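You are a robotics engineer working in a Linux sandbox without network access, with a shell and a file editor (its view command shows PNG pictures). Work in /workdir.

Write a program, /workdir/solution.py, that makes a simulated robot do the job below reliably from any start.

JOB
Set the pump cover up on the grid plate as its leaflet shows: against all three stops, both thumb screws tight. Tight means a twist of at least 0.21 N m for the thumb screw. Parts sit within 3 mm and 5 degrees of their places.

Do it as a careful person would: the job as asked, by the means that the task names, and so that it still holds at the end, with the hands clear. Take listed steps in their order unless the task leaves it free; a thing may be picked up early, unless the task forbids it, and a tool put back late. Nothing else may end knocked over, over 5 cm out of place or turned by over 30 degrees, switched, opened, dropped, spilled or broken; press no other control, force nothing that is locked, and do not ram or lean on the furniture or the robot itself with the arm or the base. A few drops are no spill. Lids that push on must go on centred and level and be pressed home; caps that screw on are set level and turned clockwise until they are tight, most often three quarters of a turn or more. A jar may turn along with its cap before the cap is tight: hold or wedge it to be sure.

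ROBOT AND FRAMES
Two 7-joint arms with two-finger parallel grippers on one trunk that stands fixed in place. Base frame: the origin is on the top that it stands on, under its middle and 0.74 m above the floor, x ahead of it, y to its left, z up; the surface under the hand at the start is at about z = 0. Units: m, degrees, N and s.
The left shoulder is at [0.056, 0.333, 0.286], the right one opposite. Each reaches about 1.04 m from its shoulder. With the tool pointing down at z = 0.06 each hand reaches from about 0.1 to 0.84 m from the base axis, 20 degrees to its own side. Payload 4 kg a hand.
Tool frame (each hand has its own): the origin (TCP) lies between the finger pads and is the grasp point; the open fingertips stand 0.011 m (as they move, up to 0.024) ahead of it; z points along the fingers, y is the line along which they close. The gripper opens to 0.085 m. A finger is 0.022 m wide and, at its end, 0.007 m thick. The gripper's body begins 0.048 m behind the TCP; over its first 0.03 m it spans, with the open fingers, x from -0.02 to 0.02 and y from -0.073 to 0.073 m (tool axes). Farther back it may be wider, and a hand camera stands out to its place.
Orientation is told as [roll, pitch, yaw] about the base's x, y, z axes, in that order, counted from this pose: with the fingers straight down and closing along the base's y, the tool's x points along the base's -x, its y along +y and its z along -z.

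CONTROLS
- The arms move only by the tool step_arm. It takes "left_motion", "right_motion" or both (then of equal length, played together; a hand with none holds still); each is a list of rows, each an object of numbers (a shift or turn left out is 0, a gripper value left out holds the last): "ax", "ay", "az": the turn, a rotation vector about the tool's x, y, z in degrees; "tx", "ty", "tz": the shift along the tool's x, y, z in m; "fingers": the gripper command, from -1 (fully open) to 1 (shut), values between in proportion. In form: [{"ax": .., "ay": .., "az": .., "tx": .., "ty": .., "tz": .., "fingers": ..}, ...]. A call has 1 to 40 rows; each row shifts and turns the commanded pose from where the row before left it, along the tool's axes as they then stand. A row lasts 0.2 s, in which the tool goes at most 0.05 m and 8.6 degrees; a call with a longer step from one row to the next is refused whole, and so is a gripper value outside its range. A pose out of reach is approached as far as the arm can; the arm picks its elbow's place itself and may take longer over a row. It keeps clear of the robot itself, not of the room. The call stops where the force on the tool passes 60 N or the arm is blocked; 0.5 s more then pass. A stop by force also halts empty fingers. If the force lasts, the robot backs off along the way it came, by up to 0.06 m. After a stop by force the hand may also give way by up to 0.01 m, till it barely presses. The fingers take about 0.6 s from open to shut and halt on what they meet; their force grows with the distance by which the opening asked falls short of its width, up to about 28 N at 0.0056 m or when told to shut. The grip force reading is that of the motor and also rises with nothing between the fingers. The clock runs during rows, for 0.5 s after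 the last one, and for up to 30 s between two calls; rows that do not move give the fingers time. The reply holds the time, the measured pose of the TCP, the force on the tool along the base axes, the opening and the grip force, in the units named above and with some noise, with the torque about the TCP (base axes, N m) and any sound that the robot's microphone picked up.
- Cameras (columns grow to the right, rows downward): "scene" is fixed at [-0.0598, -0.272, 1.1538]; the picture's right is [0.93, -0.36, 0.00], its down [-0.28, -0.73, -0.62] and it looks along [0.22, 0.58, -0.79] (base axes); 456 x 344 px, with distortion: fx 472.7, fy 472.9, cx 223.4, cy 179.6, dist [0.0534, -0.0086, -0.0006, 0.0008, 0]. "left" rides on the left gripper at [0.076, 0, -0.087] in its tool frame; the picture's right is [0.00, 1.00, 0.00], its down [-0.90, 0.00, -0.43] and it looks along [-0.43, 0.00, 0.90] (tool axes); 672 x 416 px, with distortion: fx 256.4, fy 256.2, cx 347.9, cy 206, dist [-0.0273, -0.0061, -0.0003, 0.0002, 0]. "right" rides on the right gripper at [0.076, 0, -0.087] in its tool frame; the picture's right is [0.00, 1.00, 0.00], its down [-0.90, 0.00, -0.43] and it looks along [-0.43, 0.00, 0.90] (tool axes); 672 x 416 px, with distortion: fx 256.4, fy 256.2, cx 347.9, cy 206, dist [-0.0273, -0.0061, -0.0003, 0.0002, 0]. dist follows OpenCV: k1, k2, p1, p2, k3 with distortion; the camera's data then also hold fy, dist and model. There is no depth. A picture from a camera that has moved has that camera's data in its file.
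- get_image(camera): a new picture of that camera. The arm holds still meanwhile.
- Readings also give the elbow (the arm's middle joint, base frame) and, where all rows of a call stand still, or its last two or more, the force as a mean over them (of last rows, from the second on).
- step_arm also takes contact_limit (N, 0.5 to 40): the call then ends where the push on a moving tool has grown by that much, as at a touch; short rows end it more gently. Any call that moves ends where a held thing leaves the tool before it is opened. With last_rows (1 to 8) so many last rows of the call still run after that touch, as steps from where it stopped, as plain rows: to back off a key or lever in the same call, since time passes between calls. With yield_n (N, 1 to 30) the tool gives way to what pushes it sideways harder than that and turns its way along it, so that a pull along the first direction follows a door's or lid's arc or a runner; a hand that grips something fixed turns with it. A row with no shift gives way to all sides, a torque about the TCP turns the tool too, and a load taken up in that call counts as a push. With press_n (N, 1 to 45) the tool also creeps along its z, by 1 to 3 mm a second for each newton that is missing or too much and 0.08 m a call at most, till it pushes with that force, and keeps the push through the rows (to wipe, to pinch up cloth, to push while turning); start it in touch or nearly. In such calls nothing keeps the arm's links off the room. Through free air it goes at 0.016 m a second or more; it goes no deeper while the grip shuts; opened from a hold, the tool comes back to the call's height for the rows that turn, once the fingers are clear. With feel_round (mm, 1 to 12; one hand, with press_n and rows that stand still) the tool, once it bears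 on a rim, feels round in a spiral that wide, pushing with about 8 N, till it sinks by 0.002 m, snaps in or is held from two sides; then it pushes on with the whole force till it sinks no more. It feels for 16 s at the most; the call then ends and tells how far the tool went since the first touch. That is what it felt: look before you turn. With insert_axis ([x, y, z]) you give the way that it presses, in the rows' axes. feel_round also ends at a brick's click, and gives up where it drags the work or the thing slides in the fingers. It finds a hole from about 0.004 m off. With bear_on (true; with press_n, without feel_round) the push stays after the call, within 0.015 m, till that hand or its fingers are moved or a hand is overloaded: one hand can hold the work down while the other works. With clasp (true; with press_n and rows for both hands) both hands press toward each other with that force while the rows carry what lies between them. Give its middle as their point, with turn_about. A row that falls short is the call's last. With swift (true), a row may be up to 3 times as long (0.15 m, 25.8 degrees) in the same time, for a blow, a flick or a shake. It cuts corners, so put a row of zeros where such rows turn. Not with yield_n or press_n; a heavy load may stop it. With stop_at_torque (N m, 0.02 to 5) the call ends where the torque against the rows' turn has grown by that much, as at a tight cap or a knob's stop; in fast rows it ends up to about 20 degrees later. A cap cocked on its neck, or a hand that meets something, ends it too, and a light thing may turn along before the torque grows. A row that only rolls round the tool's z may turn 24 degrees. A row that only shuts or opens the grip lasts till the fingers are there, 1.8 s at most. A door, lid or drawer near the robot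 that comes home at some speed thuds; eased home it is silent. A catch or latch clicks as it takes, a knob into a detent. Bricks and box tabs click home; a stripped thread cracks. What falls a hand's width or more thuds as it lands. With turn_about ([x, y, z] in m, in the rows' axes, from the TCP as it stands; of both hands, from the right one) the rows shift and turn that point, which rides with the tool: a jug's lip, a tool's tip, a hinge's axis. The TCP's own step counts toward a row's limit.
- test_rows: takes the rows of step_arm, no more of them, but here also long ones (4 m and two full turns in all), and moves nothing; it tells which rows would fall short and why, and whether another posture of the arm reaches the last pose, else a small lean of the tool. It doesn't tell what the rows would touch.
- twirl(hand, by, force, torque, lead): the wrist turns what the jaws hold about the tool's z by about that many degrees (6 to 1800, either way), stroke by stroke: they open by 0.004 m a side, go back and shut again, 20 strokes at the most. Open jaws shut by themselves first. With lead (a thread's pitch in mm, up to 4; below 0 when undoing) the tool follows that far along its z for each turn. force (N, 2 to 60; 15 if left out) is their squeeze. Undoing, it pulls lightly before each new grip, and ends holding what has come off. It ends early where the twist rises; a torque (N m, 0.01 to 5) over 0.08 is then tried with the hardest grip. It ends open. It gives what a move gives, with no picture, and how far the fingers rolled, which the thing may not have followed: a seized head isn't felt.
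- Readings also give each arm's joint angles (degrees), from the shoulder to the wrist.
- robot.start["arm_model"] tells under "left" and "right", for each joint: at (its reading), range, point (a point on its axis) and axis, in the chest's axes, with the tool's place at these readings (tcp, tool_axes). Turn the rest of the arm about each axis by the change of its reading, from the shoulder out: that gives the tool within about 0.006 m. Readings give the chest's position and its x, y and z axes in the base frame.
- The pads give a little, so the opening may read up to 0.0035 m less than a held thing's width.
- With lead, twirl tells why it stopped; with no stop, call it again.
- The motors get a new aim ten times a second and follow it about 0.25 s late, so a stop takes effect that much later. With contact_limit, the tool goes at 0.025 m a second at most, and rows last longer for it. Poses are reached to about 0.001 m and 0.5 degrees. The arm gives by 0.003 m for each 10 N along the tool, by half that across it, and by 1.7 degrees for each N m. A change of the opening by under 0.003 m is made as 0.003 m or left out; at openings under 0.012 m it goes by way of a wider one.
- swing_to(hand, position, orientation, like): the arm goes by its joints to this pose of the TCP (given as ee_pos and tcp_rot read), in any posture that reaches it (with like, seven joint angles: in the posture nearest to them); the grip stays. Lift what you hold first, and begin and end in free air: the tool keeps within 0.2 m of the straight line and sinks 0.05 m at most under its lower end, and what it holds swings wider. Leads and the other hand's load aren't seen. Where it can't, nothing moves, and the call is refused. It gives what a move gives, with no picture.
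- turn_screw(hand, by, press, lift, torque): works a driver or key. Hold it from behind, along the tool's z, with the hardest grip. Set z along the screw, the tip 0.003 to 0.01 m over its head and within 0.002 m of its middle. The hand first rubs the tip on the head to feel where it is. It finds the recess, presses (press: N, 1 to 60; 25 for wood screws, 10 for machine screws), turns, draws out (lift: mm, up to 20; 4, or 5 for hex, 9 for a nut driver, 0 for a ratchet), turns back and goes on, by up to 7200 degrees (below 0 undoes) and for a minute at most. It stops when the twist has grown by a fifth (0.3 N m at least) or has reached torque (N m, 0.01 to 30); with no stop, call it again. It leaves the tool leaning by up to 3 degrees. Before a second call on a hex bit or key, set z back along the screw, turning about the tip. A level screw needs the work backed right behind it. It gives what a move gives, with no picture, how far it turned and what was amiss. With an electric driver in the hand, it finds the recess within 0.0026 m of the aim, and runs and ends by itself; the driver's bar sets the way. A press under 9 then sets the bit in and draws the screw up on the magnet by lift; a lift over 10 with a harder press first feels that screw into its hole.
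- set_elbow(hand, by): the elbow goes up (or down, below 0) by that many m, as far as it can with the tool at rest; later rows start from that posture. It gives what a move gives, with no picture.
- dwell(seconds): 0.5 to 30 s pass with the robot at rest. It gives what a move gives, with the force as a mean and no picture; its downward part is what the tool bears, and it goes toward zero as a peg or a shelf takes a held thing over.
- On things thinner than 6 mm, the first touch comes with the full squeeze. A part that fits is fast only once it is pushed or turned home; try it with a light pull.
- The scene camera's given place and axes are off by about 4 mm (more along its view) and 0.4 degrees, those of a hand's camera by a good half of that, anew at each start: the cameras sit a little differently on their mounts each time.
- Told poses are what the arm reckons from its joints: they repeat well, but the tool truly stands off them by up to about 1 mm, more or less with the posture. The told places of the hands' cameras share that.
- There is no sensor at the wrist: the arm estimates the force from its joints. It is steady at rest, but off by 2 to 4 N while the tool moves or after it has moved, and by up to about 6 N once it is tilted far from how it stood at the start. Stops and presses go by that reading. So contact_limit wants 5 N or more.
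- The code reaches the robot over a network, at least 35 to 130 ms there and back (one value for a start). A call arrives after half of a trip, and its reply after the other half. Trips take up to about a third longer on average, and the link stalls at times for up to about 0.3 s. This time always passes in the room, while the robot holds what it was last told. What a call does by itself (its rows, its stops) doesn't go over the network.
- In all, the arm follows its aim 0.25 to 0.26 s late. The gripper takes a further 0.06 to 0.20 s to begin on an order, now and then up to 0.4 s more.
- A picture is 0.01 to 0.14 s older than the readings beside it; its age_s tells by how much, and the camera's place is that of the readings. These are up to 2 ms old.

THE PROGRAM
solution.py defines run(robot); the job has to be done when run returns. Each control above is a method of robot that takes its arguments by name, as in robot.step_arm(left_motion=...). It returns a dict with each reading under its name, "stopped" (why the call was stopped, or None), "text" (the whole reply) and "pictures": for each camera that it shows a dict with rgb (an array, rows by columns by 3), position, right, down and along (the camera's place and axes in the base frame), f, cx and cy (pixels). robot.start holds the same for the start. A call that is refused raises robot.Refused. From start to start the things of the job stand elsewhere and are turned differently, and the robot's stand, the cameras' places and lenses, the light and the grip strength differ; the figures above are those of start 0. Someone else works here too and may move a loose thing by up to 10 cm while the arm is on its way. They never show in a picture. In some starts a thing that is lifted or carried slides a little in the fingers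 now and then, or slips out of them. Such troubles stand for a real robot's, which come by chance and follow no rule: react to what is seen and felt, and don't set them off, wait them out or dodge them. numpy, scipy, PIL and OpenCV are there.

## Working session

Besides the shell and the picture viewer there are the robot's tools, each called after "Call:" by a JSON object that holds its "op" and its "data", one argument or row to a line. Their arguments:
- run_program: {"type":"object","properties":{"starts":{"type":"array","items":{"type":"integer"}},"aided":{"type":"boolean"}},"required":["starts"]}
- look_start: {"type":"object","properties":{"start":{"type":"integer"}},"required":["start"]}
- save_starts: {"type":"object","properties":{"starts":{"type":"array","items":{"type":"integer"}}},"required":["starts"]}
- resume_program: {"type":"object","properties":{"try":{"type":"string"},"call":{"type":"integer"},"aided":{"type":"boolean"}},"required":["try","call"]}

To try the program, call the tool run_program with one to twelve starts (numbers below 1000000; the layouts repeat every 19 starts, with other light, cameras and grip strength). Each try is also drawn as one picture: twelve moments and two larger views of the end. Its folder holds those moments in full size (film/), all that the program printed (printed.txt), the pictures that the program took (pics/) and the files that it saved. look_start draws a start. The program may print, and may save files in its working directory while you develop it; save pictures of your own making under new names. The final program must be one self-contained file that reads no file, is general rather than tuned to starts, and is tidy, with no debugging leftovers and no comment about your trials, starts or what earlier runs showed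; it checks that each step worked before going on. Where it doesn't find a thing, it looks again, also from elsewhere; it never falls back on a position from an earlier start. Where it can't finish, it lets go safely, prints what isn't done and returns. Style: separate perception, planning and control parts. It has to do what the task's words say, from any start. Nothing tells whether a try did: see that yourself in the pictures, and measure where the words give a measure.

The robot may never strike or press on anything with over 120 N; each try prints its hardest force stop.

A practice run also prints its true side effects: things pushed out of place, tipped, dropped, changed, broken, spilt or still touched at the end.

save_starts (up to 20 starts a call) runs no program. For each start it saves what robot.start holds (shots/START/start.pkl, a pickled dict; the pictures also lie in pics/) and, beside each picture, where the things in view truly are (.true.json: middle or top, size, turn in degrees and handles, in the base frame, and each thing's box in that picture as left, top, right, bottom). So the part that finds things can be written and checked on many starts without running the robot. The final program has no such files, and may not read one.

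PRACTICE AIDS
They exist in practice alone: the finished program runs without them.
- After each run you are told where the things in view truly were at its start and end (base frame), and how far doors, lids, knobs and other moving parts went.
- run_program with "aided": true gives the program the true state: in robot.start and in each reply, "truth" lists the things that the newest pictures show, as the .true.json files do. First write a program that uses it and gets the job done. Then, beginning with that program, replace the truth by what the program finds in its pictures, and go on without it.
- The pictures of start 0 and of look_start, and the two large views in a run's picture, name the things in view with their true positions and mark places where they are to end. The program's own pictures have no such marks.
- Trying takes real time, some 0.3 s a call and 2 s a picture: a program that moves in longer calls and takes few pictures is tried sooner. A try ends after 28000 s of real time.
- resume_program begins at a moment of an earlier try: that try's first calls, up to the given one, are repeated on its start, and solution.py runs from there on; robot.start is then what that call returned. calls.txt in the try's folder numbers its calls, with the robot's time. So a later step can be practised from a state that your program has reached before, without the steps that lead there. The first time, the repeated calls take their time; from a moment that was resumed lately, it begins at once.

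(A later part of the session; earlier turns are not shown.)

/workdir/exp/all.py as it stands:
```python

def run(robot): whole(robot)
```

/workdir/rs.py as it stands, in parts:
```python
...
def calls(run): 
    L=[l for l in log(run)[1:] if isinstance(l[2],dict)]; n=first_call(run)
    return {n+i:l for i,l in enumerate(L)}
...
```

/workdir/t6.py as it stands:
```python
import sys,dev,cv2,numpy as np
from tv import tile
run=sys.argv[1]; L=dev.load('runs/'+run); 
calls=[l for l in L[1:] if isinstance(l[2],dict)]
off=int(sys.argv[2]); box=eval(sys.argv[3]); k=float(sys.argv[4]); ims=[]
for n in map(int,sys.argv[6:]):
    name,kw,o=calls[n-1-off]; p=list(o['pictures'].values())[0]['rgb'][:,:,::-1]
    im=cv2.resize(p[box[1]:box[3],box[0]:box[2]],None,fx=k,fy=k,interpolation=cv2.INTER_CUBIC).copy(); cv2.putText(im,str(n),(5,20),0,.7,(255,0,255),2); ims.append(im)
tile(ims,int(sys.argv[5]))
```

```bash
cd /workdir && cat exp/spies.py && cat rs.py && cat dev.py | head -120
```

```text
import sys; sys.path.insert(0,'/workdir'); import dev
G=globals()
def _d(a,b,k):
    c=np.zeros(3) if k.flat else k.middle
    return f"d{np.round((a(c)-b(c))*1e3,1).tolist()} r{np.round(np.degrees(rotation_vector(a.R@b.R.T)),1).tolist()}"
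def _state(b):
    out=[]
    for seat in LEAFLET:
        p=b.part_in(seat)
        if p:
            s,t=misfit(p.kind,b.plate.inverse()*p.pose,seat.pose); out.append(f"{p.kind.name[-5:]}{np.round(s*1e3,1).tolist()}{t:.1f}".replace(' ',''))
    return ' '.join(out)
def _loose(b): return '; '.join(f"{p.kind.name[-5:]} {np.round(b.plate.inverse()(p.middle)*1e3).astype(int).tolist()} T{tilt_of(p.pose):.0f}" for p in b.loose())+f" missing {[k.name for k in b.missing()]}"
def install():
    S=dev.spy
    S(Planner,'towards',lambda m,s,seat: dev.describe(m,s.bench,G) if m else 'NONE')
    S(Job,'sighted',lambda m,s,m0: dev.describe(m,s.bench,G) if m else 'NONE')
    S(G,'in_hand',lambda r,k,held,v,d: 'NONE' if r is None else _d(r,held,k)+f" like {likeness(k,v.tool*r,v.with_free(v.free*0+1))[1]:.2f} agree {support(k,v.tool*r,v.with_free(v.free*0+1)) or 0:.2f}")
    S(G,'identify',lambda r,k,pt,v,b,e=(): e and (f"{r[1]:.2f} T{tilt_of(r[0]):.0f} "+_d(r[0],e[0],k) if r[0] else 'NONE'))
    S(Bench,'review',lambda r,s,*a: r and 'GONE '+str([(p.kind.name,p.middle.round(3).tolist()) for p in r]))
    S(Bench,'take_stock',lambda r,s,v: f"{len(v)} views, {len(s.holders)} holders; "+_loose(s))
    S(Bench,'search_near',lambda r,s,*a: _loose(s))
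    S(Lookout,'inspect',lambda r,s,a: _state(s.bench))
    S(Transfer,'release',lambda r,s,p: 'ended '+_d(s.part.pose,s.move.place.part_pose,s.kind))
    S(Lookout,'calibrate',lambda r,s,a,v: f"{a.side} {a in s.plates and (s.plates[a].p.round(4).tolist(),round(float(np.degrees(s.plates[a].yaw)),2))} mount {_d(a.camera.mount,CAMERA_IN_TOOL,PLATE)}")
    S(G,'bearing_on_stops',lambda r,c: str((r*1e3).round(2)))
    S(G,'still_there',lambda r,k,p,v: f"{k.name} NONE" if r is None else filling(k,r,v)+agreement(k,r,v)<1.3 and f"{k.name} "+_d(r,p,k)+f" like {filling(k,r,v):.2f} agree {agreement(k,r,v):.2f}")
    import builtins
    G['print']=lambda *a: (dev.trace('PRINT',*a),builtins.print(*a))
    adv=Job.advance
    def advance(s): dev.checkpoint(s,G,str(s.bench.first_gap())); adv(s)
    Job.advance=advance
_run=run
def whole(robot,ck=None):
    install(); robot=dev.Traced(robot)
    if not ck: return _run(robot)
    robot.n=int(ck.split('/')[-1]); job=dev.restore(f'/workdir/runs/{ck.split("/")[0]}/ck/{robot.n}.gz',G,robot)
    for a in job.rig.arms: a.read(robot.start)
    survey=Lookout.survey
    def skip(s): Lookout.survey=survey
    Lookout.survey=skip; G['Rig'],G['Job']=(lambda r:job.rig),(lambda r:job)
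    _run(robot)
# restore checkpoints offline, with the current code
import sys,types,os,time
src=''.join(open(f'/workdir/src/{f}').read() for f in sorted(os.listdir('/workdir/src')) if f.endswith('.py'))+open('/workdir/exp/spies.py').read()
m=types.ModuleType('<run_path>'); sys.modules['<run_path>']=m; G=m.__dict__; exec(compile(src,'/tmp/all.py','exec'),G); open('/tmp/all.py','w').write(src)
globals().update({k:v for k,v in G.items() if not k.startswith('__') and k!='run'})
np.set_printoptions(precision=4,suppress=True,linewidth=170)
_L={}
def log(run):
    if run not in _L: _L[run]=dev.load('/workdir/runs/'+run)
    return _L[run]
def first_call(run):
    import re
    return int(re.search(r'#(\d+) ',open(f'/workdir/runs/{run}/trace.txt').read()).group(1))
def calls(run): 
    L=[l for l in log(run)[1:] if isinstance(l[2],dict)]; n=first_call(run)
    return {n+i:l for i,l in enumerate(L)}
def job_at(run,n): return dev.restore(f'/workdir/runs/{run}/ck/{n}.gz',G,None)
def views(run,job,*ns):
    V={}
    for a in job.rig.arms: a.read(log(run)[0][2])
    for n,(name,kw,o) in calls(run).items():
        if n>max(ns): break
        for a in job.rig.arms: a.read(o)
        if n in ns and name=='get_image':
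            a=job.rig.arms[kw['camera']=='right']; v=View(a.camera,o['pictures'][a.side],a.pose,a.opening); v.arm=a; v.n=n; v.truth=o.get('truth'); V[n]=v
    return list(V.values())
def tile(ims,n,f='/workdir/v/a.png'):
    h=max(i.shape[0] for i in ims);w=max(i.shape[1] for i in ims)
    ims=[cv2.copyMakeBorder(i,0,h-i.shape[0],0,w-i.shape[1],0) for i in ims]
    ims=ims+[ims[0]*0]*(-len(ims)%n)
    cv2.imwrite(f,np.vstack([np.hstack(ims[i:i+n]) for i in range(0,len(ims),n)]))
def overlay(v,parts,centre=None,half=0.05,size=300,paint=None):
    centre=parts[0].middle if centre is None else centre
    c=v.pixels(centre);h=half*v.scale(centre);k=size/2/h
    M=np.array([[k,0,size/2-k*c[0]],[0,k,size/2-k*c[1]]])
    im=cv2.warpAffine(v.rgb[:,:,::-1] if paint is None else np.dstack([v.paints[paint]]*3),M,(size,size),flags=cv2.INTER_CUBIC)
    for part in parts:
        for p in outline(part.kind,part.pose,v.facing(part,parts),True).pixels: cv2.circle(im,tuple(int(round(x*8)) for x in M@[*p,1]),5,(255,0,255),-1,cv2.LINE_AA,3)
    cv2.putText(im,str(getattr(v,'n','')),(5,20),0,.6,(255,0,255),2)
    return im
import pickle, copy, glob, time as _time
import numpy as np
class Logged:
    def __init__(s, robot):
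        s.r=robot; s.Refused=robot.Refused; s.start=robot.start; s.f=open('log.pkl','wb'); s.n=0
        s.put('start',{},robot.start,True)
    def put(s,name,kw,o,keep=False):
        if isinstance(o,dict):
            o=dict(o)
            if not keep: o['pictures']={k:{a:b for a,b in v.items() if a!='rgb'} for k,v in o.get('pictures',{}).items()}
            if 'truth' in o: s.truth=o['truth']
        pickle.dump((name,kw,o),s.f); s.f.flush()
    def __getattr__(s,name):
        def f(**kw):
            try: o=getattr(s.r,name)(**kw)
            except s.Refused as e:
                s.put(name,kw,str(e)); raise
            s.n+=1
            s.put(name,kw,o); return o
        return f
def load(run,rgb=True):
    import cv2
    L=[];f=open(run+'/log.pkl','rb')
    while True:
        try: L.append(pickle.load(f))
        except EOFError: break
    files=[p for p in sorted(glob.glob(run+'/pics/*.png'),key=lambda p:int(p.split('/')[-1].split('_')[0]))]
    n=sum(len(o['pictures']) for _,_,o in L[1:] if isinstance(o,dict))
    files=files[len(files)-n:]
    for name,kw,o in L[1:]:
        if isinstance(o,dict):
            for k,v in o['pictures'].items():
                v['file']=files.pop(0); assert k in v['file']
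                if rgb: v['rgb']=cv2.imread(v['file'])[:,:,::-1].copy()
    return L
class Replay:
    class Refused(Exception): pass
    class End(BaseException): pass
    def __init__(s,run,stop=None):
        s.L=load(run); s.start=s.L[0][2]; s.n=0; s.stop=stop or len(s.L)-1
    def __getattr__(s,name):
        def f(**kw):
            if s.n>=s.stop: raise s.End('end of log')
            s.n+=1; n,k,o=s.L[s.n]
            if n!=name: raise s.End(f'diverged at {s.n}: {name} vs {n}')
            if isinstance(o,str): raise s.Refused(o)
            return o
        return f

# ---- tracing and checkpoints
import io,sys,os,functools,traceback
def trace(*a):
    with open('trace.txt','a') as f: print(*a,file=f)
def fmt(name,kw,o,last):
    if isinstance(o,str): return f'{name} REFUSED {o[:150]}'
    if name=='get_image': return 'img '+kw['camera']
    side='left' if 'left_motion' in kw or kw.get('hand')=='left' else 'right'
    rows=kw.get(side+'_motion',[]); opt={k:(np.round(v,2).tolist() if not isinstance(v,str) else v) for k,v in kw.items() if not k.endswith('motion') and k not in('position','orientation','like','hand')}
    d=np.array([[r.get(k,0) for k in('tx','ty','tz')] for r in rows]).sum(0)*1e3 if rows else ''
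    g=[round(r['fingers'],2) for r in rows if 'fingers' in r]
    r=lambda k,n,f=1: np.round(np.array(o[side+'_'+k])*f,n).tolist()
    return f"{name[:5]} {side[0]} t{o['time']:.0f} {len(rows) or ''} {np.round(d,1).tolist() if rows else ''} {g or ''} {opt or ''} -> {r('ee_pos',1,1e3)} {r('tcp_rot',1)} F{r('ft_force',0)} o{r('opening',1,1e3)}"+(f" STOP {o['stopped']}" if o['stopped'] else '')
class Traced(Logged):
    def put(s,name,kw,o,keep=False):
        Logged.put(s,name,kw,o,keep)
        if name!='start': trace(f'  #{s.n}',fmt(name,kw,o,None))
        if isinstance(o,dict) and (name in('twirl','turn_screw') or 'feel_round' in kw or 'press_n' in kw): trace('     TEXT',o['text'].split('time:')[0][:500].replace('\n',' '),'|',o['text'][-250:].replace('\n',' '))
def dumps(obj,G,robot=None):
    ids={id(v):k for k,v in G.items() if type(v).__name__=='Kind' or isinstance(v,type) and v.__module__==G['__name__']}
    ids.update({id(v):('HOLDERS',i) for i,v in enumerate(G['HOLDERS'])}); ids.update({id(v):('LEAFLET',i) for i,v in enumerate(G['LEAFLET'])})
    if robot is not None: ids[id(robot)]='@robot'
    class P(pickle.Pickler):
        def persistent_id(s,o): return ids.get(id(o))
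    b=io.BytesIO(); P(b,protocol=2).dump(obj); return b.getvalue()
def loads(data,G,robot=None):
    class U(pickle.Unpickler):
        def persistent_load(s,k): return robot if k=='@robot' else G[k[0]][k[1]] if isinstance(k,tuple) else G[k]
    return U(io.BytesIO(data)).load()
def checkpoint(job,G,label):
    import gzip
    robot=job.rig.robot; os.makedirs('ck',exist_ok=True)
    for a in job.rig.arms: a.camera.masks={}
    with gzip.open(f'ck/{robot.n}.gz','wb',compresslevel=1) as f: f.write(dumps(job,G,robot))
    trace(f'== CK {robot.n} {label}')
def restore(path,G,robot=None):
    import gzip
    return loads(gzip.open(path).read(),G,robot)
def describe(m,b,G):
    lean=lambda st: np.degrees(G['angle_between'](st.tool.axis,[0,0,-1.]))*np.sign(st.tool.R[2,0]+1e-9)
    u=b.plate.inverse()(m.part.middle)
    return f"{m.arm.side[0]} {m.part.kind.name} ({u[0]:.3f},{u[1]:.3f}) T{G['tilt_of'](m.part.pose):.0f} -> {m.goal.seat.hole if m.goal.seat else 'bench'} w{m.width*1e3:.0f} lean {lean(m.pick):.0f}/{lean(m.place):.0f} gap {(m.pick.opening-m.width)*500:.1f}/{(m.place.opening-m.width)*500:.1f} cost {m.cost:.1f}"
def spy(owner,name,after):
    get=owner.__getitem__ if isinstance(owner,dict) else lambda n:getattr(owner,n)
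    f=get(name)
    @functools.wraps(f)
    def g(*a,**k):
        t=_time.process_time(); r=f(*a,**k); s=after(r,*a,**k)
        if s: trace(f'[{name} {_time.process_time()-t:.1f}s]',s)
        return r
    owner.__setitem__(name,g) if isinstance(owner,dict) else setattr(owner,name,g)
```

```bash
cd /workdir && grep -v '^  #' runs/012_start3/trace.txt | cut -c1-220 | head -150
```

```text
[calibrate 0.7s] right ([0.3127, 0.0699, 0.0158], -90.01) mount d[0.2, -0.6, -4.1] r[0.0, 0.2, 0.1]
[calibrate 0.3s] left ([0.3129, 0.0699, 0.0154], -89.82) mount d[0.7, -0.0, -1.1] r[-0.0, -0.2, -0.1]
[take_stock 11.1s] 20 views, 2 holders; rest [-130, 45, 7] T0; rest [-189, 180, 8] T0; rest [-297, -134, 7] T0; stop [-142, 82, 17] T0; stop [-329, 8, 16] T0; stop [-106, -110, 17] T0;  post [287, -119, 11] T0;  post [11
== CK 46 rest at hole (-1, 1)
[towards 1.9s] l rest (-0.189,0.180) T0 -> (-1, 1) w20 lean 0/0 gap 8.0/8.0 cost 2.0
[identify 0.1s] 0.55 T0 d[0.1, 0.8, 0.3] r[-0.0, -0.0, -46.7]
[sighted 1.5s] l rest (-0.190,0.180) T0 -> (-1, 1) w20 lean -0/0 gap 8.0/8.0 cost 1.4
PRINT Setback: the rest is not in the fingers as it should be.
[search_near 0.2s] rest [-130, 45, 7] T0; rest [-297, -134, 7] T0; stop [-142, 82, 17] T0; stop [-329, 8, 16] T0; stop [-106, -110, 17] T0;  post [287, -119, 11] T0;  post [110, 107, 13] T0; cover [-4, 169, -7] T0; strap
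== CK 75 rest at hole (-1, 1)
[towards 2.0s] l rest (-0.130,0.045) T0 -> (-1, 1) w20 lean -0/0 gap 8.0/8.0 cost 1.8
[identify 0.1s] 0.71 T0 d[-0.0, 0.4, -0.3] r[-0.0, 0.0, -3.6]
[sighted 1.2s] l rest (-0.130,0.045) T0 -> (-1, 1) w20 lean -0/0 gap 8.0/8.0 cost 1.7
[in_hand 0.0s] d[-0.9, -0.1, -0.1] r[-0.0, -0.1, -0.0] like 0.91 agree 0.91
[in_hand 0.0s] d[-0.0, 0.1, 0.5] r[-0.0, 0.0, -0.0] like 0.96 agree 1.00
[release 0.1s] ended d[-0.2, 0.1, -0.3] r[0.2, -0.3, 0.3]
== CK 99 rest at hole (-1, -1)
[towards 1.4s] r rest (-0.297,-0.134) T0 -> (-1, -1) w20 lean -15/-15 gap 8.0/8.0 cost 3.0
[identify 0.1s] 0.89 T0 d[-0.0, 0.2, 0.8] r[-0.0, 0.0, -10.1]
[sighted 1.5s] r rest (-0.297,-0.134) T0 -> (-1, -1) w20 lean -15/-15 gap 8.0/8.0 cost 2.6
[in_hand 0.0s] d[0.2, 0.0, 0.3] r[-0.0, -0.0, -0.0] like 0.88 agree 0.99
[in_hand 0.1s] d[0.0, 0.1, 0.4] r[-0.0, -0.0, 0.0] like 0.95 agree 0.95
[release 0.2s] ended d[0.6, -0.0, -0.2] r[0.2, -0.1, -0.4]
== CK 124 rest at hole (1, 0)
[towards 2.5s] l rest (-0.128,0.211) T180 -> bench w20 lean -30/60 gap 8.0/8.0 cost 8.3
[identify 0.2s] 0.83 T180 d[0.1, -0.1, -0.5] r[-0.0, 0.0, 1.9]
[sighted 2.3s] l rest (-0.128,0.211) T180 -> bench w20 lean -30/60 gap 8.0/8.0 cost 5.9
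[in_hand 0.0s] d[-0.7, 0.1, -0.1] r[-0.0, 0.1, 0.0] like 0.95 agree 0.90
[in_hand 0.1s] d[0.8, 0.0, 1.4] r[0.0, 0.0, -0.0] like 0.84 agree 0.65
[release 0.1s] ended d[0.7, 0.4, -0.1] r[-0.0, -0.2, 0.1]
== CK 161 rest at hole (1, 0)
[towards 0.6s] r rest (0.210,-0.199) T90 -> (1, 0) w20 lean -30/60 gap 8.0/5.5 cost 7.6
[identify 0.4s] 0.83 T90 d[-0.1, -0.3, 0.9] r[171.8, 1.4, 0.4]
[sighted 2.4s] r rest (0.210,-0.199) T90 -> (1, 0) w20 lean -30/60 gap 8.0/5.5 cost 7.2
[in_hand 0.0s] d[-0.5, 0.3, -0.1] r[0.0, 0.0, 0.1] like 0.30 agree 0.55
[in_hand 0.1s] d[0.0, -0.2, 0.1] r[0.0, 0.0, 0.0] like 0.80 agree 0.87
[release 0.1s] ended d[0.1, 0.4, -0.1] r[-0.1, 0.0, 0.3]
== CK 191 stop at hole (-2, 1)
[towards 1.7s] r stop (-0.106,-0.110) T0 -> (-2, 1) w16 lean 0/0 gap 8.0/8.0 cost 1.5
[identify 0.1s] 0.78 T0 d[0.2, 0.6, -0.2] r[0.0, 0.0, 4.4]
[sighted 1.3s] r stop (-0.107,-0.110) T0 -> (-2, 1) w16 lean -0/0 gap 8.0/8.0 cost 1.3
[in_hand 0.0s] d[-0.4, 0.2, 0.0] r[0.0, -0.2, -0.0] like 0.83 agree 0.96
[in_hand 0.1s] d[-0.0, 0.0, 0.2] r[-0.0, 0.0, 0.0] like 0.96 agree 1.00
[release 0.1s] ended d[0.0, -0.2, -0.2] r[-0.1, -0.3, 0.1]
== CK 214 stop at hole (-1, 2)
[towards 1.2s] r stop (-0.142,0.082) T0 -> (-1, 2) w16 lean -0/0 gap 8.0/6.7 cost 1.7
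[identify 0.1s] 0.76 T0 d[0.4, 0.0, 0.3] r[0.0, -0.0, 19.3]
[sighted 1.0s] r stop (-0.142,0.083) T0 -> (-1, 2) w16 lean -0/0 gap 8.0/6.7 cost 1.6
[in_hand 0.0s] d[-0.1, 0.0, 0.2] r[-0.0, -0.2, -0.0] like 0.93 agree 0.98
[in_hand 0.1s] d[-0.0, 0.0, 0.3] r[-0.0, 0.0, 0.0] like 0.96 agree 0.94
[release 0.1s] ended d[0.4, -0.3, -0.2] r[-0.2, -0.1, 0.3]
== CK 235 stop at hole (1, 2)
[towards 0.8s] r stop (-0.329,0.008) T0 -> (1, 2) w16 lean -15/-15 gap 8.0/8.0 cost 2.6
[identify 0.1s] 0.79 T0 d[0.0, 0.1, 0.4] r[0.0, -0.0, -26.2]
[sighted 1.0s] r stop (-0.329,0.008) T0 -> (1, 2) w16 lean -15/-15 gap 8.0/8.0 cost 2.5
[in_hand 0.0s] d[-0.5, 0.0, -0.1] r[-0.0, -0.1, 0.1] like 0.92 agree 0.86
[in_hand 0.1s] d[0.0, 0.3, 0.1] r[0.0, -0.0, -0.0] like 0.99 agree 0.92
[release 0.1s] ended d[-0.1, -0.1, -0.2] r[0.2, 0.1, 0.2]
== CK 257 heel post at hole (-3, 0)
[towards 1.4s] r heel post (0.110,0.107) T0 -> (-3, 0) w18 lean 0/0 gap 8.0/8.0 cost 1.7
[identify 0.2s] 0.81 T0 d[0.7, 0.1, -1.2] r[0.0, -0.0, 16.7]
[sighted 1.4s] r heel post (0.110,0.107) T0 -> (-3, 0) w18 lean 0/0 gap 8.0/8.0 cost 1.7
[in_hand 0.0s] d[0.2, 0.2, -0.1] r[0.0, 0.1, 0.0] like 0.92 agree 0.80
[in_hand 0.1s] d[-0.0, 0.1, 0.3] r[0.0, 0.0, 0.0] like 0.95 agree 0.83
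[release 0.1s] ended d[0.5, -0.0, 0.2] r[0.3, 0.3, 0.1]
== CK 282 heel post at hole (3, 0)
[towards 0.7s] l heel post (0.287,-0.119) T0 -> (3, 0) w18 lean -0/0 gap 8.0/8.0 cost 1.7
[identify 0.1s] 0.66 T0 d[0.3, -0.4, 0.7] r[0.0, 0.0, -8.7]
[sighted 1.2s] l heel post (0.288,-0.118) T0 -> (3, 0) w18 lean -0/0 gap 8.0/8.0 cost 1.4
[in_hand 0.0s] d[0.1, 0.0, 0.0] r[0.0, -0.0, -0.0] like 0.90 agree 0.85
[in_hand 0.0s] d[0.0, 0.2, -0.1] r[0.0, 0.0, 0.0] like 0.95 agree 0.86
[release 0.1s] ended d[-0.1, 0.5, 0.1] r[-0.3, 0.1, 0.1]
== CK 308 cover at hole (0, 0)
[towards 0.3s] r cover (-0.004,0.169) T0 -> (0, 0) w34 lean 0/0 gap 8.0/8.0 cost 1.5
[identify 0.3s] 0.99 T0 d[0.3, 0.3, 0.1] r[0.0, -0.0, -0.2]
[sighted 0.9s] r cover (-0.004,0.170) T0 -> (0, 0) w34 lean 0/0 gap 8.0/8.0 cost 1.3
[in_hand 0.1s] d[-0.1, -0.0, 0.4] r[-0.0, -0.1, -0.1] like 0.64 agree 0.79
[in_hand 0.1s] d[-0.0, -0.0, 0.1] r[-0.0, 0.0, 0.0] like 0.70 agree 0.66
[release 0.2s] ended d[1.5, 1.0, -0.1] r[0.0, 0.1, -0.3]
[bearing_on_stops 0.0s] [0.37 1.45 1.17]
== CK 338 strap at hole (-2, 0)
[towards 0.9s] r strap (-0.118,0.131) T0 -> (-2, 0) w20 lean -0/0 gap 8.0/4.0 cost 2.6
[identify 0.2s] 0.96 T0 d[-0.2, 0.1, -2.1] r[0.0, 0.0, -0.1]
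[sighted 0.8s] r strap (-0.118,0.131) T0 -> (-2, 0) w20 lean -0/0 gap 8.0/4.2 cost 2.5
[in_hand 0.0s] d[-0.7, 0.1, -0.3] r[0.0, -0.2, 0.0] like 0.82 agree 0.83
[in_hand 0.1s] d[0.0, -0.0, -0.5] r[-0.0, -0.0, -0.0] like 1.03 agree 0.96
     TEXT  | 8, -0.0008, -0.0107] chest position: [-0.0002, -0.0, 0.2856] chest axes: [[1.0, 0.0, 0.0], [0.0, 1.0, 0.0], [0.0, 0.0, 1.0]] stopped in row 5 (right hand): it sank and bears again, or is held from two sides;
[release 0.1s] ended d[1.0, 0.0, -0.4] r[-0.3, 0.1, 1.0]
== CK 361 strap at hole (2, 0)
[towards 0.3s] l strap (-0.264,0.155) T0 -> (2, 0) w20 lean 0/0 gap 8.0/7.5 cost 2.8
[identify 0.1s] 0.90 T0 d[0.6, 1.2, -0.6] r[0.0, 0.0, -0.3]
[sighted 0.9s] l strap (-0.265,0.156) T0 -> (2, 0) w20 lean -0/0 gap 8.0/8.0 cost 2.7
[in_hand 0.0s] d[-0.1, 0.2, 0.0] r[0.0, -0.2, -0.1] like 0.92 agree 0.78
[in_hand 0.1s] d[-0.0, -0.2, 1.6] r[-0.0, 0.0, 0.0] like 0.96 agree 0.86
[release 0.1s] ended d[-0.0, -0.5, -0.3] r[-0.2, 0.1, 0.1]
== CK 387 thumb screw at hole (-2, 0)
[towards 1.5s] r thumb screw (0.192,0.010) T0 -> (-2, 0) w28 lean -0/0 gap 8.0/8.0 cost 1.7
PRINT Setback: the left arm was stopped: stopped (left hand): the arm was blocked (upper arm on something outside); the commanded pose is now the measured one.
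== CK 391 thumb screw at hole (-2, 0)
[towards 0.9s] r thumb screw (0.192,0.010) T0 -> (-2, 0) w28 lean -0/0 gap 8.0/8.0 cost 1.7
[identify 0.1s] 0.99 T0 d[-0.1, -0.5, 0.1] r[0.0, 0.0, 18.0]
[sighted 1.0s] r thumb screw (0.192,0.009) T0 -> (-2, 0) w28 lean -0/0 gap 8.0/8.0 cost 1.5
[in_hand 0.0s] d[0.0, 0.1, 0.0] r[-0.0, -0.0, -0.0] like -0.36 agree 0.56
[in_hand 0.0s] d[-0.0, 0.0, 0.4] r[0.0, -0.0, 0.0] like 0.84 agree 0.82
[release 0.1s] ended d[-0.1, 0.2, -0.1] r[-0.1, 0.2, 0.1]
== CK 414 thumb screw at hole (2, 0)
[towards 0.5s] l thumb screw (0.312,0.062) T80 -> (2, 0) w28 lean 20/-60 gap 3.5/7.0 cost 5.4
[identify 0.3s] 1.21 T80 d[0.9, 0.6, 0.6] r[1.7, -0.1, 0.9]
[sighted 1.5s] l thumb screw (0.312,0.063) T80 -> (2, 0) w28 lean 20/-60 gap 3.5/8.0 cost 4.9
[in_hand 0.0s] d[-0.2, 0.1, -0.1] r[-0.0, 0.0, 0.2] like 0.70 agree 0.61
[in_hand 0.1s] d[-0.4, 0.2, -0.2] r[-0.0, -0.0, 0.0] like 0.61 agree 0.59
[release 0.1s] ended d[0.8, 0.5, -0.1] r[0.1, 0.2, 0.2]
== CK 443 tower at hole (-3, 2)
[search_near 0.1s] tower [143, 56, 44] T0; tower [148, -103, 45] T0 missing []
[inspect 2.9s] rest[-0.1,-0.2,-0.3]0.4 rest[0.0,0.6,-0.2]0.2 rest[-0.4,0.1,-0.1]0.1 stop[-0.1,0.1,0.2]1.0 stop[0.4,1.0,0.5]2.1 stop[-0.0,1.1,0.4]1.3 post[0.0,0.5,0.2]0.5 post[-0.5,-0.1,0.1]0.3 cover[-1.1,1.4,0.2]0.3 stra
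[bearing_on_stops 0.0s] [0.49 1.26 1.14]
     TEXT  | 7.6, -174.8] right_elbow: [0.1, -0.0241, 0.5719] chest position: [-0.0002, -0.0, 0.2856] chest axes: [[1.0, 0.0, 0.0], [0.0, 1.0, 0.0], [0.0, 0.0, 1.0]] hardest press of base, trunk or arm so far: 45 N stops
     TEXT  | 0, -175.5] right_elbow: [0.0828, -0.059, 0.6069] chest position: [-0.0002, -0.0, 0.2856] chest axes: [[1.0, 0.0, 0.0], [0.0, 1.0, 0.0], [0.0, 0.0, 1.0]] hardest press of base, trunk or arm so far: 45 N stops
     TEXT  | on: [-0.0002, -0.0, 0.2856] chest axes: [[1.0, 0.0, 0.0], [0.0, 1.0, 0.0], [0.0, 0.0, 1.0]] hardest press of base, trunk or arm so far: 45 N stops so far: 1 fingers rolled: 540.0 strokes: 5 stopped: the twis
== CK 478 tower at hole (-3, 2)
[search_near 0.1s] tower [143, 56, 44] T0; tower [148, -103, 45] T0 missing []
[inspect 3.0s] rest[-0.1,-0.2,-0.3]0.4 rest[0.0,0.6,-0.2]0.2 rest[-0.4,0.1,-0.1]0.1 stop[-0.3,0.1,-0.9]0.7 stop[0.2,1.1,0.5]2.8 stop[-0.1,0.9,0.3]2.1 post[0.0,0.5,0.2]0.5 post[-0.5,-0.1,0.1]0.3 cover[-1.1,1.4,0.0]0.3 str
[bearing_on_stops 0.0s] [0.47 1.38 1.08]
     TEXT  | tion: [-0.0002, -0.0, 0.2856] chest axes: [[1.0, 0.0, 0.0], [0.0, 1.0, 0.0], [0.0, 0.0, 1.0]] hardest press of base, trunk or arm so far: 45 N stops so far: 1 fingers rolled: 2.0 strokes: 2 stopped: the twis
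     TEXT  | on: [-0.0002, -0.0, 0.2856] chest axes: [[1.0, 0.0, 0.0], [0.0, 1.0, 0.0], [0.0, 0.0, 1.0]] hardest press of base, trunk or arm so far: 45 N stops so far: 1 fingers rolled: 524.0 strokes: 6 stopped: the twis
     TEXT  | tion: [-0.0002, -0.0, 0.2856] chest axes: [[1.0, 0.0, 0.0], [0.0, 1.0, 0.0], [0.0, 0.0, 1.0]] hardest press of base, trunk or arm so far: 45 N stops so far: 1 fingers rolled: 2.0 strokes: 2 stopped: the twis
== CK 511 tower at hole (-3, 2)
[search_near 0.1s] tower [143, 56, 44] T0; tower [148, -103, 45] T0 missing []
[inspect 3.3s] rest[-0.1,-0.2,-0.3]0.4 rest[0.0,0.6,-0.2]0.2 rest[-0.4,0.1,-0.1]0.1 stop[-0.3,0.1,-0.9]0.7 stop[0.2,0.9,0.6]2.8 stop[0.2,0.6,0.7]1.8 post[0.0,0.5,0.2]0.5 post[-0.5,-0.1,0.1]0.3 cover[-1.2,1.3,-0.0]0.3 str
[bearing_on_stops 0.0s] [0.56 1.24 0.87]
== CK 520 tower at hole (-3, 2)
[towards 2.4s] l tower (0.148,-0.103) T0 -> (-3, 2) w26 lean -0/0 gap 8.0/8.0 cost 1.4
[identify 0.2s] 0.57 T0 d[0.3, -0.3, -0.4] r[0.0, -0.0, 60.6]
[sighted 1.2s] l tower (0.149,-0.103) T0 -> (-3, 2) w26 lean -0/0 gap 8.0/8.0 cost 1.3
[in_hand 0.0s] d[-0.4, 0.1, -0.1] r[-0.1, -0.2, 0.0] like 0.80 agree 0.64
[in_hand 0.1s] d[-0.0, -0.0, 4.8] r[-0.0, 0.0, 0.0] like 0.63 agree 0.23
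[still_there 0.0s] tower d[0.5, 0.8, -0.0] r[0.0, -0.6, 0.3] like 0.65 agree 0.38
[release 0.1s] ended d[0.6, 0.4, -0.0] r[-0.1, -0.4, 0.2]
== CK 544 tower at hole (3, 2)
[towards 0.5s] l tower (0.143,0.056) T0 -> (3, 2) w26 lean 0/0 gap 8.0/8.0 cost 1.3
[identify 0.1s] 0.72 T0 d[0.5, 0.1, -0.7] r[0.0, -0.0, 58.8]
[sighted 1.2s] l tower (0.143,0.056) T0 -> (3, 2) w26 lean 0/0 gap 8.0/8.0 cost 1.2
[in_hand 0.0s] d[-0.0, 0.1, -0.1] r[0.1, -0.1, -0.1] like 0.90 agree 0.60
[in_hand 0.1s] d[0.0, -0.0, 0.0] r[0.0, -0.0, -0.0] like 0.91 agree 0.55
[still_there 0.0s] tower d[0.4, -0.2, 0.1] r[-0.2, -0.4, 0.3] like 0.60 agree 0.51
[release 0.1s] ended d[0.6, 0.1, 0.1] r[-0.2, -0.2, 0.2]
== CK 565 None
[still_there 0.2s] tower d[-0.5, 0.2, 0.3] r[-0.1, -0.0, -0.3] like 0.63 agree 0.66
[still_there 0.0s] thumb screw d[-0.1, 0.2, 0.4] r[-0.0, -0.1, 0.0] like 0.51 agree 0.64
[search_near 0.1s]  missing []
```

```bash
cd /workdir && awk '/== CK 46 /,/== CK 75 /' runs/012_start3/trace.txt | cut -c1-230; echo; awk '/#38[2-9] /,/== CK 414 /' runs/012_start3/trace.txt | cut -c1-260 | head -24
```

```text
== CK 46 rest at hole (-1, 1)
[towards 1.9s] l rest (-0.189,0.180) T0 -> (-1, 1) w20 lean 0/0 gap 8.0/8.0 cost 2.0
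  #47 swing l t106     -> [3.8, -235.2, 430.7] [-57.9, -1.2, -28.8] F[-2.0, -3.0, 0.0] o85.1
  #48 swing l t109     -> [-3.4, -1.4, 925.8] [-134.2, -7.4, -54.9] F[-0.0, -6.0, 3.0] o85.1
  #49 swing l t114     -> [323.0, 360.9, 969.8] [160.4, -31.5, -64.0] F[-3.0, -5.0, 7.0] o85.1
  #50 swing l t120     -> [656.3, 335.1, 606.5] [81.9, -31.0, -48.0] F[-4.0, -1.0, 8.0] o85.1
  #51 swing l t124     -> [533.4, 274.0, 142.8] [-17.1, -4.9, -36.3] F[-1.0, -1.0, -0.0] o85.1
  #52 img left
  #53 step_ l t125 1 [0.0, 0.0, 0.0] [0.16]  -> [533.5, 274.3, 142.5] [-17.1, -4.9, -36.2] F[-1.0, -1.0, -0.0] o35.5
  #54 step_ l t126 1 [-0.7, -1.9, -5.4]   -> [533.6, 274.3, 148.8] [-17.0, -4.9, -36.3] F[-1.0, 1.0, 1.0] o35.5
  #55 swing l t128     -> [520.3, 248.4, 149.5] [-6.5, 1.4, -22.2] F[-1.0, -0.0, 0.0] o35.5
  #56 swing l t130     -> [492.8, 259.3, 143.7] [0.0, -0.3, 0.2] F[-1.0, -2.0, 2.0] o35.5
  #57 step_ l t130 1 [-0.0, -0.0, 21.5]   -> [491.7, 259.9, 121.9] [0.0, -0.2, 0.1] F[-2.0, -0.0, 2.0] o35.5
  #58 img left
[identify 0.1s] 0.55 T0 d[0.1, 0.8, 0.3] r[-0.0, -0.0, -46.7]
[sighted 1.5s] l rest (-0.190,0.180) T0 -> (-1, 1) w20 lean -0/0 gap 8.0/8.0 cost 1.4
  #59 step_ l t132 1 [0.0, 0.0, 0.0] [0.16]  -> [491.7, 259.6, 121.9] [0.0, -0.1, 0.1] F[-2.0, -0.0, 2.0] o35.5
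  #60 step_ l t133 1 [-0.1, 0.8, -0.3]   -> [492.6, 260.8, 122.3] [0.0, -0.1, 0.1] F[-2.0, -2.0, 2.0] o35.5
  #61 step_ l t139 28 [0.0, 0.0, 80.0]  {'contact_limit': 7.0} -> [492.4, 261.1, 42.2] [0.0, -0.1, 0.1] F[-2.0, -2.0, 1.0] o35.5
  #62 step_ l t140 1 [0.0, 0.0, 0.0] [1.0]  -> [492.1, 260.8, 42.1] [0.0, -0.1, 0.1] F[-2.0, -1.0, 0.0] o0.0
  #63 img left
  #64 step_ l t142 1 [0.0, 0.0, 0.0] [0.16]  -> [492.2, 260.9, 42.1] [0.0, -0.1, 0.1] F[-2.0, -1.0, 0.0] o35.9
  #65 step_ l t143 6 [0.0, 0.0, -80.0]   -> [492.4, 260.1, 122.2] [0.0, -0.1, 0.1] F[-1.0, -1.0, 0.0] o35.9
PRINT Setback: the rest is not in the fingers as it should be.
  #66 step_ l t145 1 [-0.0, -0.3, -21.4]   -> [492.6, 259.9, 143.6] [0.0, -0.1, 0.1] F[-2.0, 1.0, 0.0] o35.9
  #67 swing l t146     -> [525.0, 236.8, 150.7] [5.6, 2.2, -16.8] F[-2.0, -1.0, 2.0] o35.9
  #68 img left
  #69 swing l t148     -> [507.8, 199.8, 153.1] [21.9, -6.4, -15.9] F[-3.0, 0.0, 3.0] o35.9
  #70 swing l t150     -> [475.7, 188.7, 147.0] [30.5, -12.5, -15.0] F[-2.0, -2.0, 3.0] o35.9
  #71 img left
  #72 step_ l t151 1 [-0.7, 2.2, -3.9]   -> [475.9, 188.7, 151.4] [30.4, -12.4, -14.9] F[-4.0, 1.0, 2.0] o35.9
  #73 swing l t153     -> [558.5, 254.2, 185.7] [8.2, -20.8, -9.8] F[-4.0, -1.0, 3.0] o35.9
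  #74 swing l t156     -> [485.2, 286.7, 142.9] [-11.6, -22.4, -12.3] F[-2.0, -0.0, 4.0] o35.9
  #75 img left
[search_near 0.2s] rest [-130, 45, 7] T0; rest [-297, -134, 7] T0; stop [-142, 82, 17] T0; stop [-329, 8, 16] T0; stop [-106, -110, 17] T0;  post [287, -119, 11] T0;  post [110, 107, 13] T0; cover [-4, 169, -7] T0; strap [-118, 13
== CK 75 rest at hole (-1, 1)

  #382 img left
[in_hand 0.1s] d[-0.0, -0.2, 1.6] r[-0.0, 0.0, 0.0] like 0.96 agree 0.86
  #383 step_ l t710 1 [0.1, 0.3, 10.3]   -> [313.0, 9.8, 94.2] [0.0, 0.2, -90.0] F[-2.0, -1.0, -1.0] o19.9
  #384 step_ l t714 15 [-0.1, -0.0, 21.0]  {'contact_limit': 7.0} -> [313.4, 10.0, 76.0] [0.0, 0.2, -89.9] F[-2.0, -0.0, 3.0] o19.9 STOP stopped in row 15 (left hand): the force on the tool changed by as much as was asked; the commanded pose now lies on the ro
  #385 step_ l t715 1 [0.0, 0.0, 0.0] [0.15]  -> [313.4, 10.0, 75.9] [0.0, 0.2, -89.9] F[-2.0, -0.0, 2.0] o36.5
  #386 step_ l t717 6 [0.0, 0.0, -80.0]   -> [313.0, 10.1, 155.5] [0.1, 0.2, -89.9] F[-2.0, -1.0, 2.0] o36.5
  #387 img left
[release 0.1s] ended d[-0.0, -0.5, -0.3] r[-0.2, 0.1, 0.1]
== CK 387 thumb screw at hole (-2, 0)
[towards 1.5s] r thumb screw (0.192,0.010) T0 -> (-2, 0) w28 lean -0/0 gap 8.0/8.0 cost 1.7
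  #388 swing l t722     -> [478.6, 96.7, 344.7] [26.1, -26.4, -55.7] F[-4.0, 1.0, 5.0] o36.5
  #388 swing_to REFUSED it found no way there; nothing moved
  #389 swing l t723     -> [500.0, 189.8, 528.0] [32.8, -55.4, -44.4] F[-4.0, 1.0, 7.0] o36.5
  #389 swing_to REFUSED it found no way there; nothing moved
  #390 swing l t725     -> [474.3, 254.3, 627.4] [34.7, -72.2, -40.0] F[-5.0, -1.0, 10.0] o36.5
  #391 swing l t727     -> [432.0, 306.0, 705.8] [36.6, -86.7, -37.5] F[-6.0, 1.0, 9.0] o36.5 STOP stopped (left hand): the arm was blocked (upper arm on something outside); the commanded pose is now the measured one
PRINT Setback: the left arm was stopped: stopped (left hand): the arm was blocked (upper arm on something outside); the commanded pose is now the measured one.
== CK 391 thumb screw at hole (-2, 0)
[towards 0.9s] r thumb screw (0.192,0.010) T0 -> (-2, 0) w28 lean -0/0 gap 8.0/8.0 cost 1.7
  #392 swing l t729     -> [419.7, 329.9, 720.3] [1.7, -90.0, -2.0] F[-5.0, -1.0, 11.0] o36.5
  #393 swing r t732     -> [335.6, -183.7, 146.2] [-29.9, 1.4, -126.9] F[-1.0, 0.0, 2.0] o29.3
  #394 img right
  #395 step_ r t733 1 [0.0, 0.0, 0.0] [-0.04]  -> [335.9, -183.7, 146.5] [-29.8, 1.4, -126.9] F[-1.0, 0.0, 2.0] o44.1
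  #396 step_ r t734 1 [0.3, -3.1, -5.5]   -> [336.1, -183.6, 152.8] [-29.8, 1.5, -126.9] F[-1.0, -2.0, -1.0] o44.1
```

```bash
cd /workdir && cat > /tmp/a.py <<'E'
from rs import *
run='012_start3'
C=calls(run)
for n in range(386,394):
    name,kw,o=C[n]
    if name!='get_image': print(n,name,np.round(kw.get('like',[0]),0),o['left_joint angles'],o['left_elbow'],o['left_ee_pos'], o['right_elbow'])
print(C[391][2]['text'][-500:])
for n in (46,51,52,57,58,61,63,68,75):
    name,kw,o=C[n]
    print(n,name,[(t['name'],t['centre'],t.get('tilt')) for t in o.get('truth',[]) if 'rest' in t['name']] if isinstance(o.get('truth'),list) else type(o.get('truth')))
E
python /tmp/a.py 2>&1 | cut -c1-420; python t6.py 012_start3 0 "(0,0,672,416)" 0.6 3 52 58 63 68 71 75
```

```text
386 step_arm [0] [8.3, 45.5, -72.4, 105.5, -132.2, -66.9, -7.6] [0.354, 0.2969, 0.5852] [0.313, 0.0101, 0.1555] [-0.0852, -0.4001, 0.674]
388 swing_to [   8.    5.  -36.  107. -146.  -43.  -13.] [9.0, 4.5, -34.4, 107.2, -146.0, -42.7, -13.1] [0.09, 0.332, 0.7061] [0.4786, 0.0967, 0.3447] [-0.0852, -0.4001, 0.674]
389 swing_to [   8.  -16.  -17.  108. -153.  -31.  -15.] [9.0, -15.9, -15.9, 107.8, -152.9, -31.0, -15.8] [-0.0549, 0.354, 0.6899] [0.5, 0.1898, 0.528] [-0.0852, -0.4001, 0.674]
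390 swing_to [   8.  -26.   -7.  108. -157.  -25.  -17.] [9.7, -26.1, -6.5, 108.2, -155.1, -25.2, -18.1] [-0.1229, 0.3672, 0.6631] [0.4743, 0.2543, 0.6274] [-0.0852, -0.4001, 0.674]
391 swing_to [   7.  -36.    1.  109. -161.  -19.  -18.] [7.7, -34.2, -2.0, 108.2, -155.3, -20.6, -22.9] [-0.1738, 0.367, 0.634] [0.432, 0.306, 0.7058] [-0.085, -0.3999, 0.675]
392 swing_to [   7.  -36.    1.  109. -161.  -19.  -18.] [8.9, -36.4, 1.8, 108.7, -157.2, -19.0, -20.7] [-0.1862, 0.3739, 0.6241] [0.4197, 0.3299, 0.7203] [-0.0848, -0.3999, 0.674]
393 swing_to [  7.  28.   0. 112. -24.  63.  62.] [8.7, -36.4, 1.6, 108.7, -157.1, -19.0, -20.7] [-0.1859, 0.373, 0.6251] [0.4199, 0.3296, 0.7202] [0.257, -0.3131, 0.6572]
.13, -0.14, -0.12]
right_opening: 0.0293
right_grip_force: 0.0
right_joint angles: [23.9, -22.6, 8.1, 76.9, 12.7, 86.4, 48.4]
right_elbow: [-0.085, -0.3999, 0.675]
the left upper arm leant on something, up to 49 N
chest position: [-0.0002, -0.0, 0.2856]
chest axes: [[1.0, 0.0, 0.0], [0.0, 1.0, 0.0], [0.0, 0.0, 1.0]]
hardest press of base, trunk or arm so far: 45 N
stops so far: 1
stopped (left hand): the arm was blocked (upper arm on something outside); the commanded pose is now the measured one
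46 get_image [('blue rest', [0.358, 0.2, 0.017], 0), ('blue rest', [0.178, 0.366, 0.017], 0), ('blue rest', [0.492, 0.26, 0.017], 0)]
51 swing_to [('blue rest', [0.358, 0.2, 0.017], 0), ('blue rest', [0.178, 0.366, 0.017], 0), ('blue rest', [0.492, 0.26, 0.017], 0)]
52 get_image [('blue rest', [0.358, 0.2, 0.017], 0), ('blue rest', [0.178, 0.366, 0.017], 0), ('blue rest', [0.492, 0.26, 0.017], 0)]
57 step_arm [('blue rest', [0.358, 0.2, 0.017], 0), ('blue rest', [0.178, 0.366, 0.017], 0), ('blue rest', [0.492, 0.26, 0.017], 0), ('rest and stop holder', [0.323, 0.29, 0.01], 0)]
58 get_image [('blue rest', [0.358, 0.2, 0.017], 0), ('blue rest', [0.178, 0.366, 0.017], 0), ('blue rest', [0.492, 0.26, 0.017], 0), ('rest and stop holder', [0.323, 0.29, 0.01], 0)]
61 step_arm [('blue rest', [0.358, 0.2, 0.017], 0), ('blue rest', [0.178, 0.366, 0.017], 0), ('blue rest', [0.523, 0.199, 0.017], 180), ('rest and stop holder', [0.323, 0.29, 0.01], 0)]
63 get_image [('blue rest', [0.358, 0.2, 0.017], 0), ('blue rest', [0.178, 0.366, 0.017], 0), ('blue rest', [0.523, 0.199, 0.017], 180), ('rest and stop holder', [0.323, 0.29, 0.01], 0)]
68 get_image [('blue rest', [0.358, 0.2, 0.017], 0), ('blue rest', [0.178, 0.366, 0.017], 0), ('blue rest', [0.523, 0.199, 0.017], 180), ('rest and stop holder', [0.323, 0.29, 0.01], 0)]
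75 get_image [('blue rest', [0.358, 0.2, 0.017], 0), ('blue rest', [0.178, 0.366, 0.017], 0), ('blue rest', [0.523, 0.199, 0.017], 180), ('rest and stop holder', [0.323, 0.29, 0.01], 0)]
```

View /workdir/v/a.png

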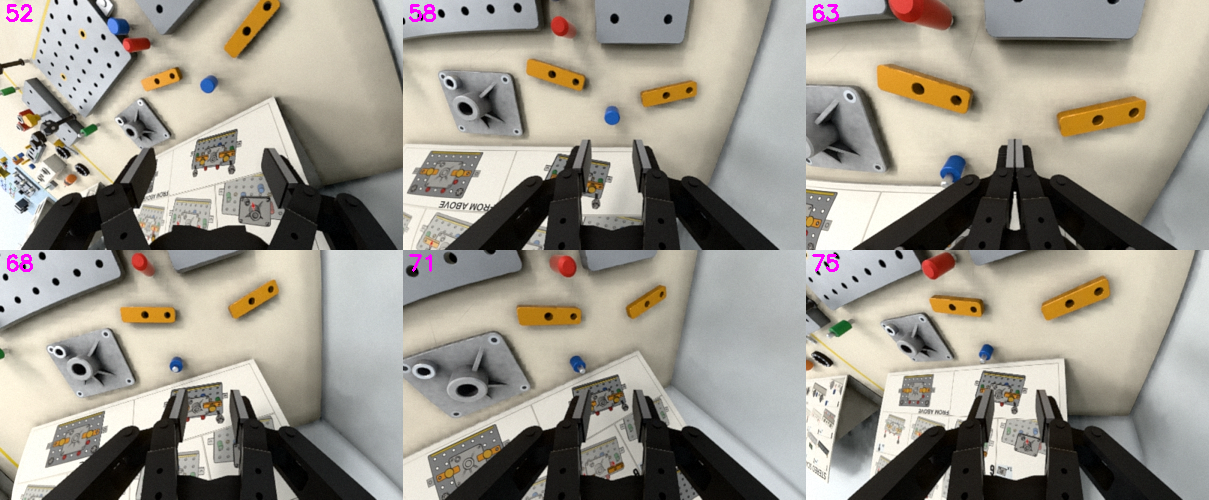

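```bash
cd /workdir && ls runs/012_start3 runs/012_start3/film; cat > /tmp/a.py <<'E'
from rs import *
for run in ('012_start3','012_start1','012_start2','012_start6'):
    C=calls(run)
    for n,(name,kw,o) in C.items():
        t=o.get('text','')
        for l in t.split('\n'):
            if 'leant' in l or 'brush' in l or 'touch' in l: print(run,n,name,l,o.get('left_elbow'),o.get('right_elbow'))
    E=np.array([o['left_elbow'] for _,_,o in C.values() if 'left_elbow' in o]); print(run,E.min(0),E.max(0))
    print([l for l in [o for _,_,o in C.values() if 'left_elbow' in o][-1]['text'].split('\n') if 'hardest' in l or 'stops so' in l])
E
python /tmp/a.py 2>&1 | cut -c1-300
```

```text
runs/012_start3:
calls.txt
ck
film
film.png
log.pkl
pics
printed.txt
solution.py
trace.txt

runs/012_start3/film:
00_0s.png
01_35s.png
02_74s.png
03_128s.png
04_190s.png
05_264s.png
06_412s.png
07_565s.png
08_737s.png
09_913s.png
10_1164s.png
11_1299s.png
012_start3 192 step_arm the right forearm leant on something, up to 6 N [-0.0761, 0.234, 0.6729] [0.465, -0.2819, 0.3912]
012_start3 357 step_arm the right tool went since the first touch: [0.0008, -0.0008, -0.0107] [-0.115, 0.345, 0.6679] [0.07, 0.019, 0.5209]
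012_start3 391 swing_to the left upper arm leant on something, up to 49 N [-0.1738, 0.367, 0.634] [-0.085, -0.3999, 0.675]
012_start3 [-0.325  -0.0621  0.272 ] [0.434  0.375  0.7061]
['hardest press of base, trunk or arm so far: 45 N', 'stops so far: 1']
012_start1 [-0.097  -0.0631  0.4369] [0.4288 0.3598 0.7061]
[]
012_start2 [-0.21    0.091   0.5029] [0.386  0.682  0.7072]
[]
012_start6 [-0.2318 -0.0531  0.449 ] [0.406  0.6871 0.7069]
[]
```

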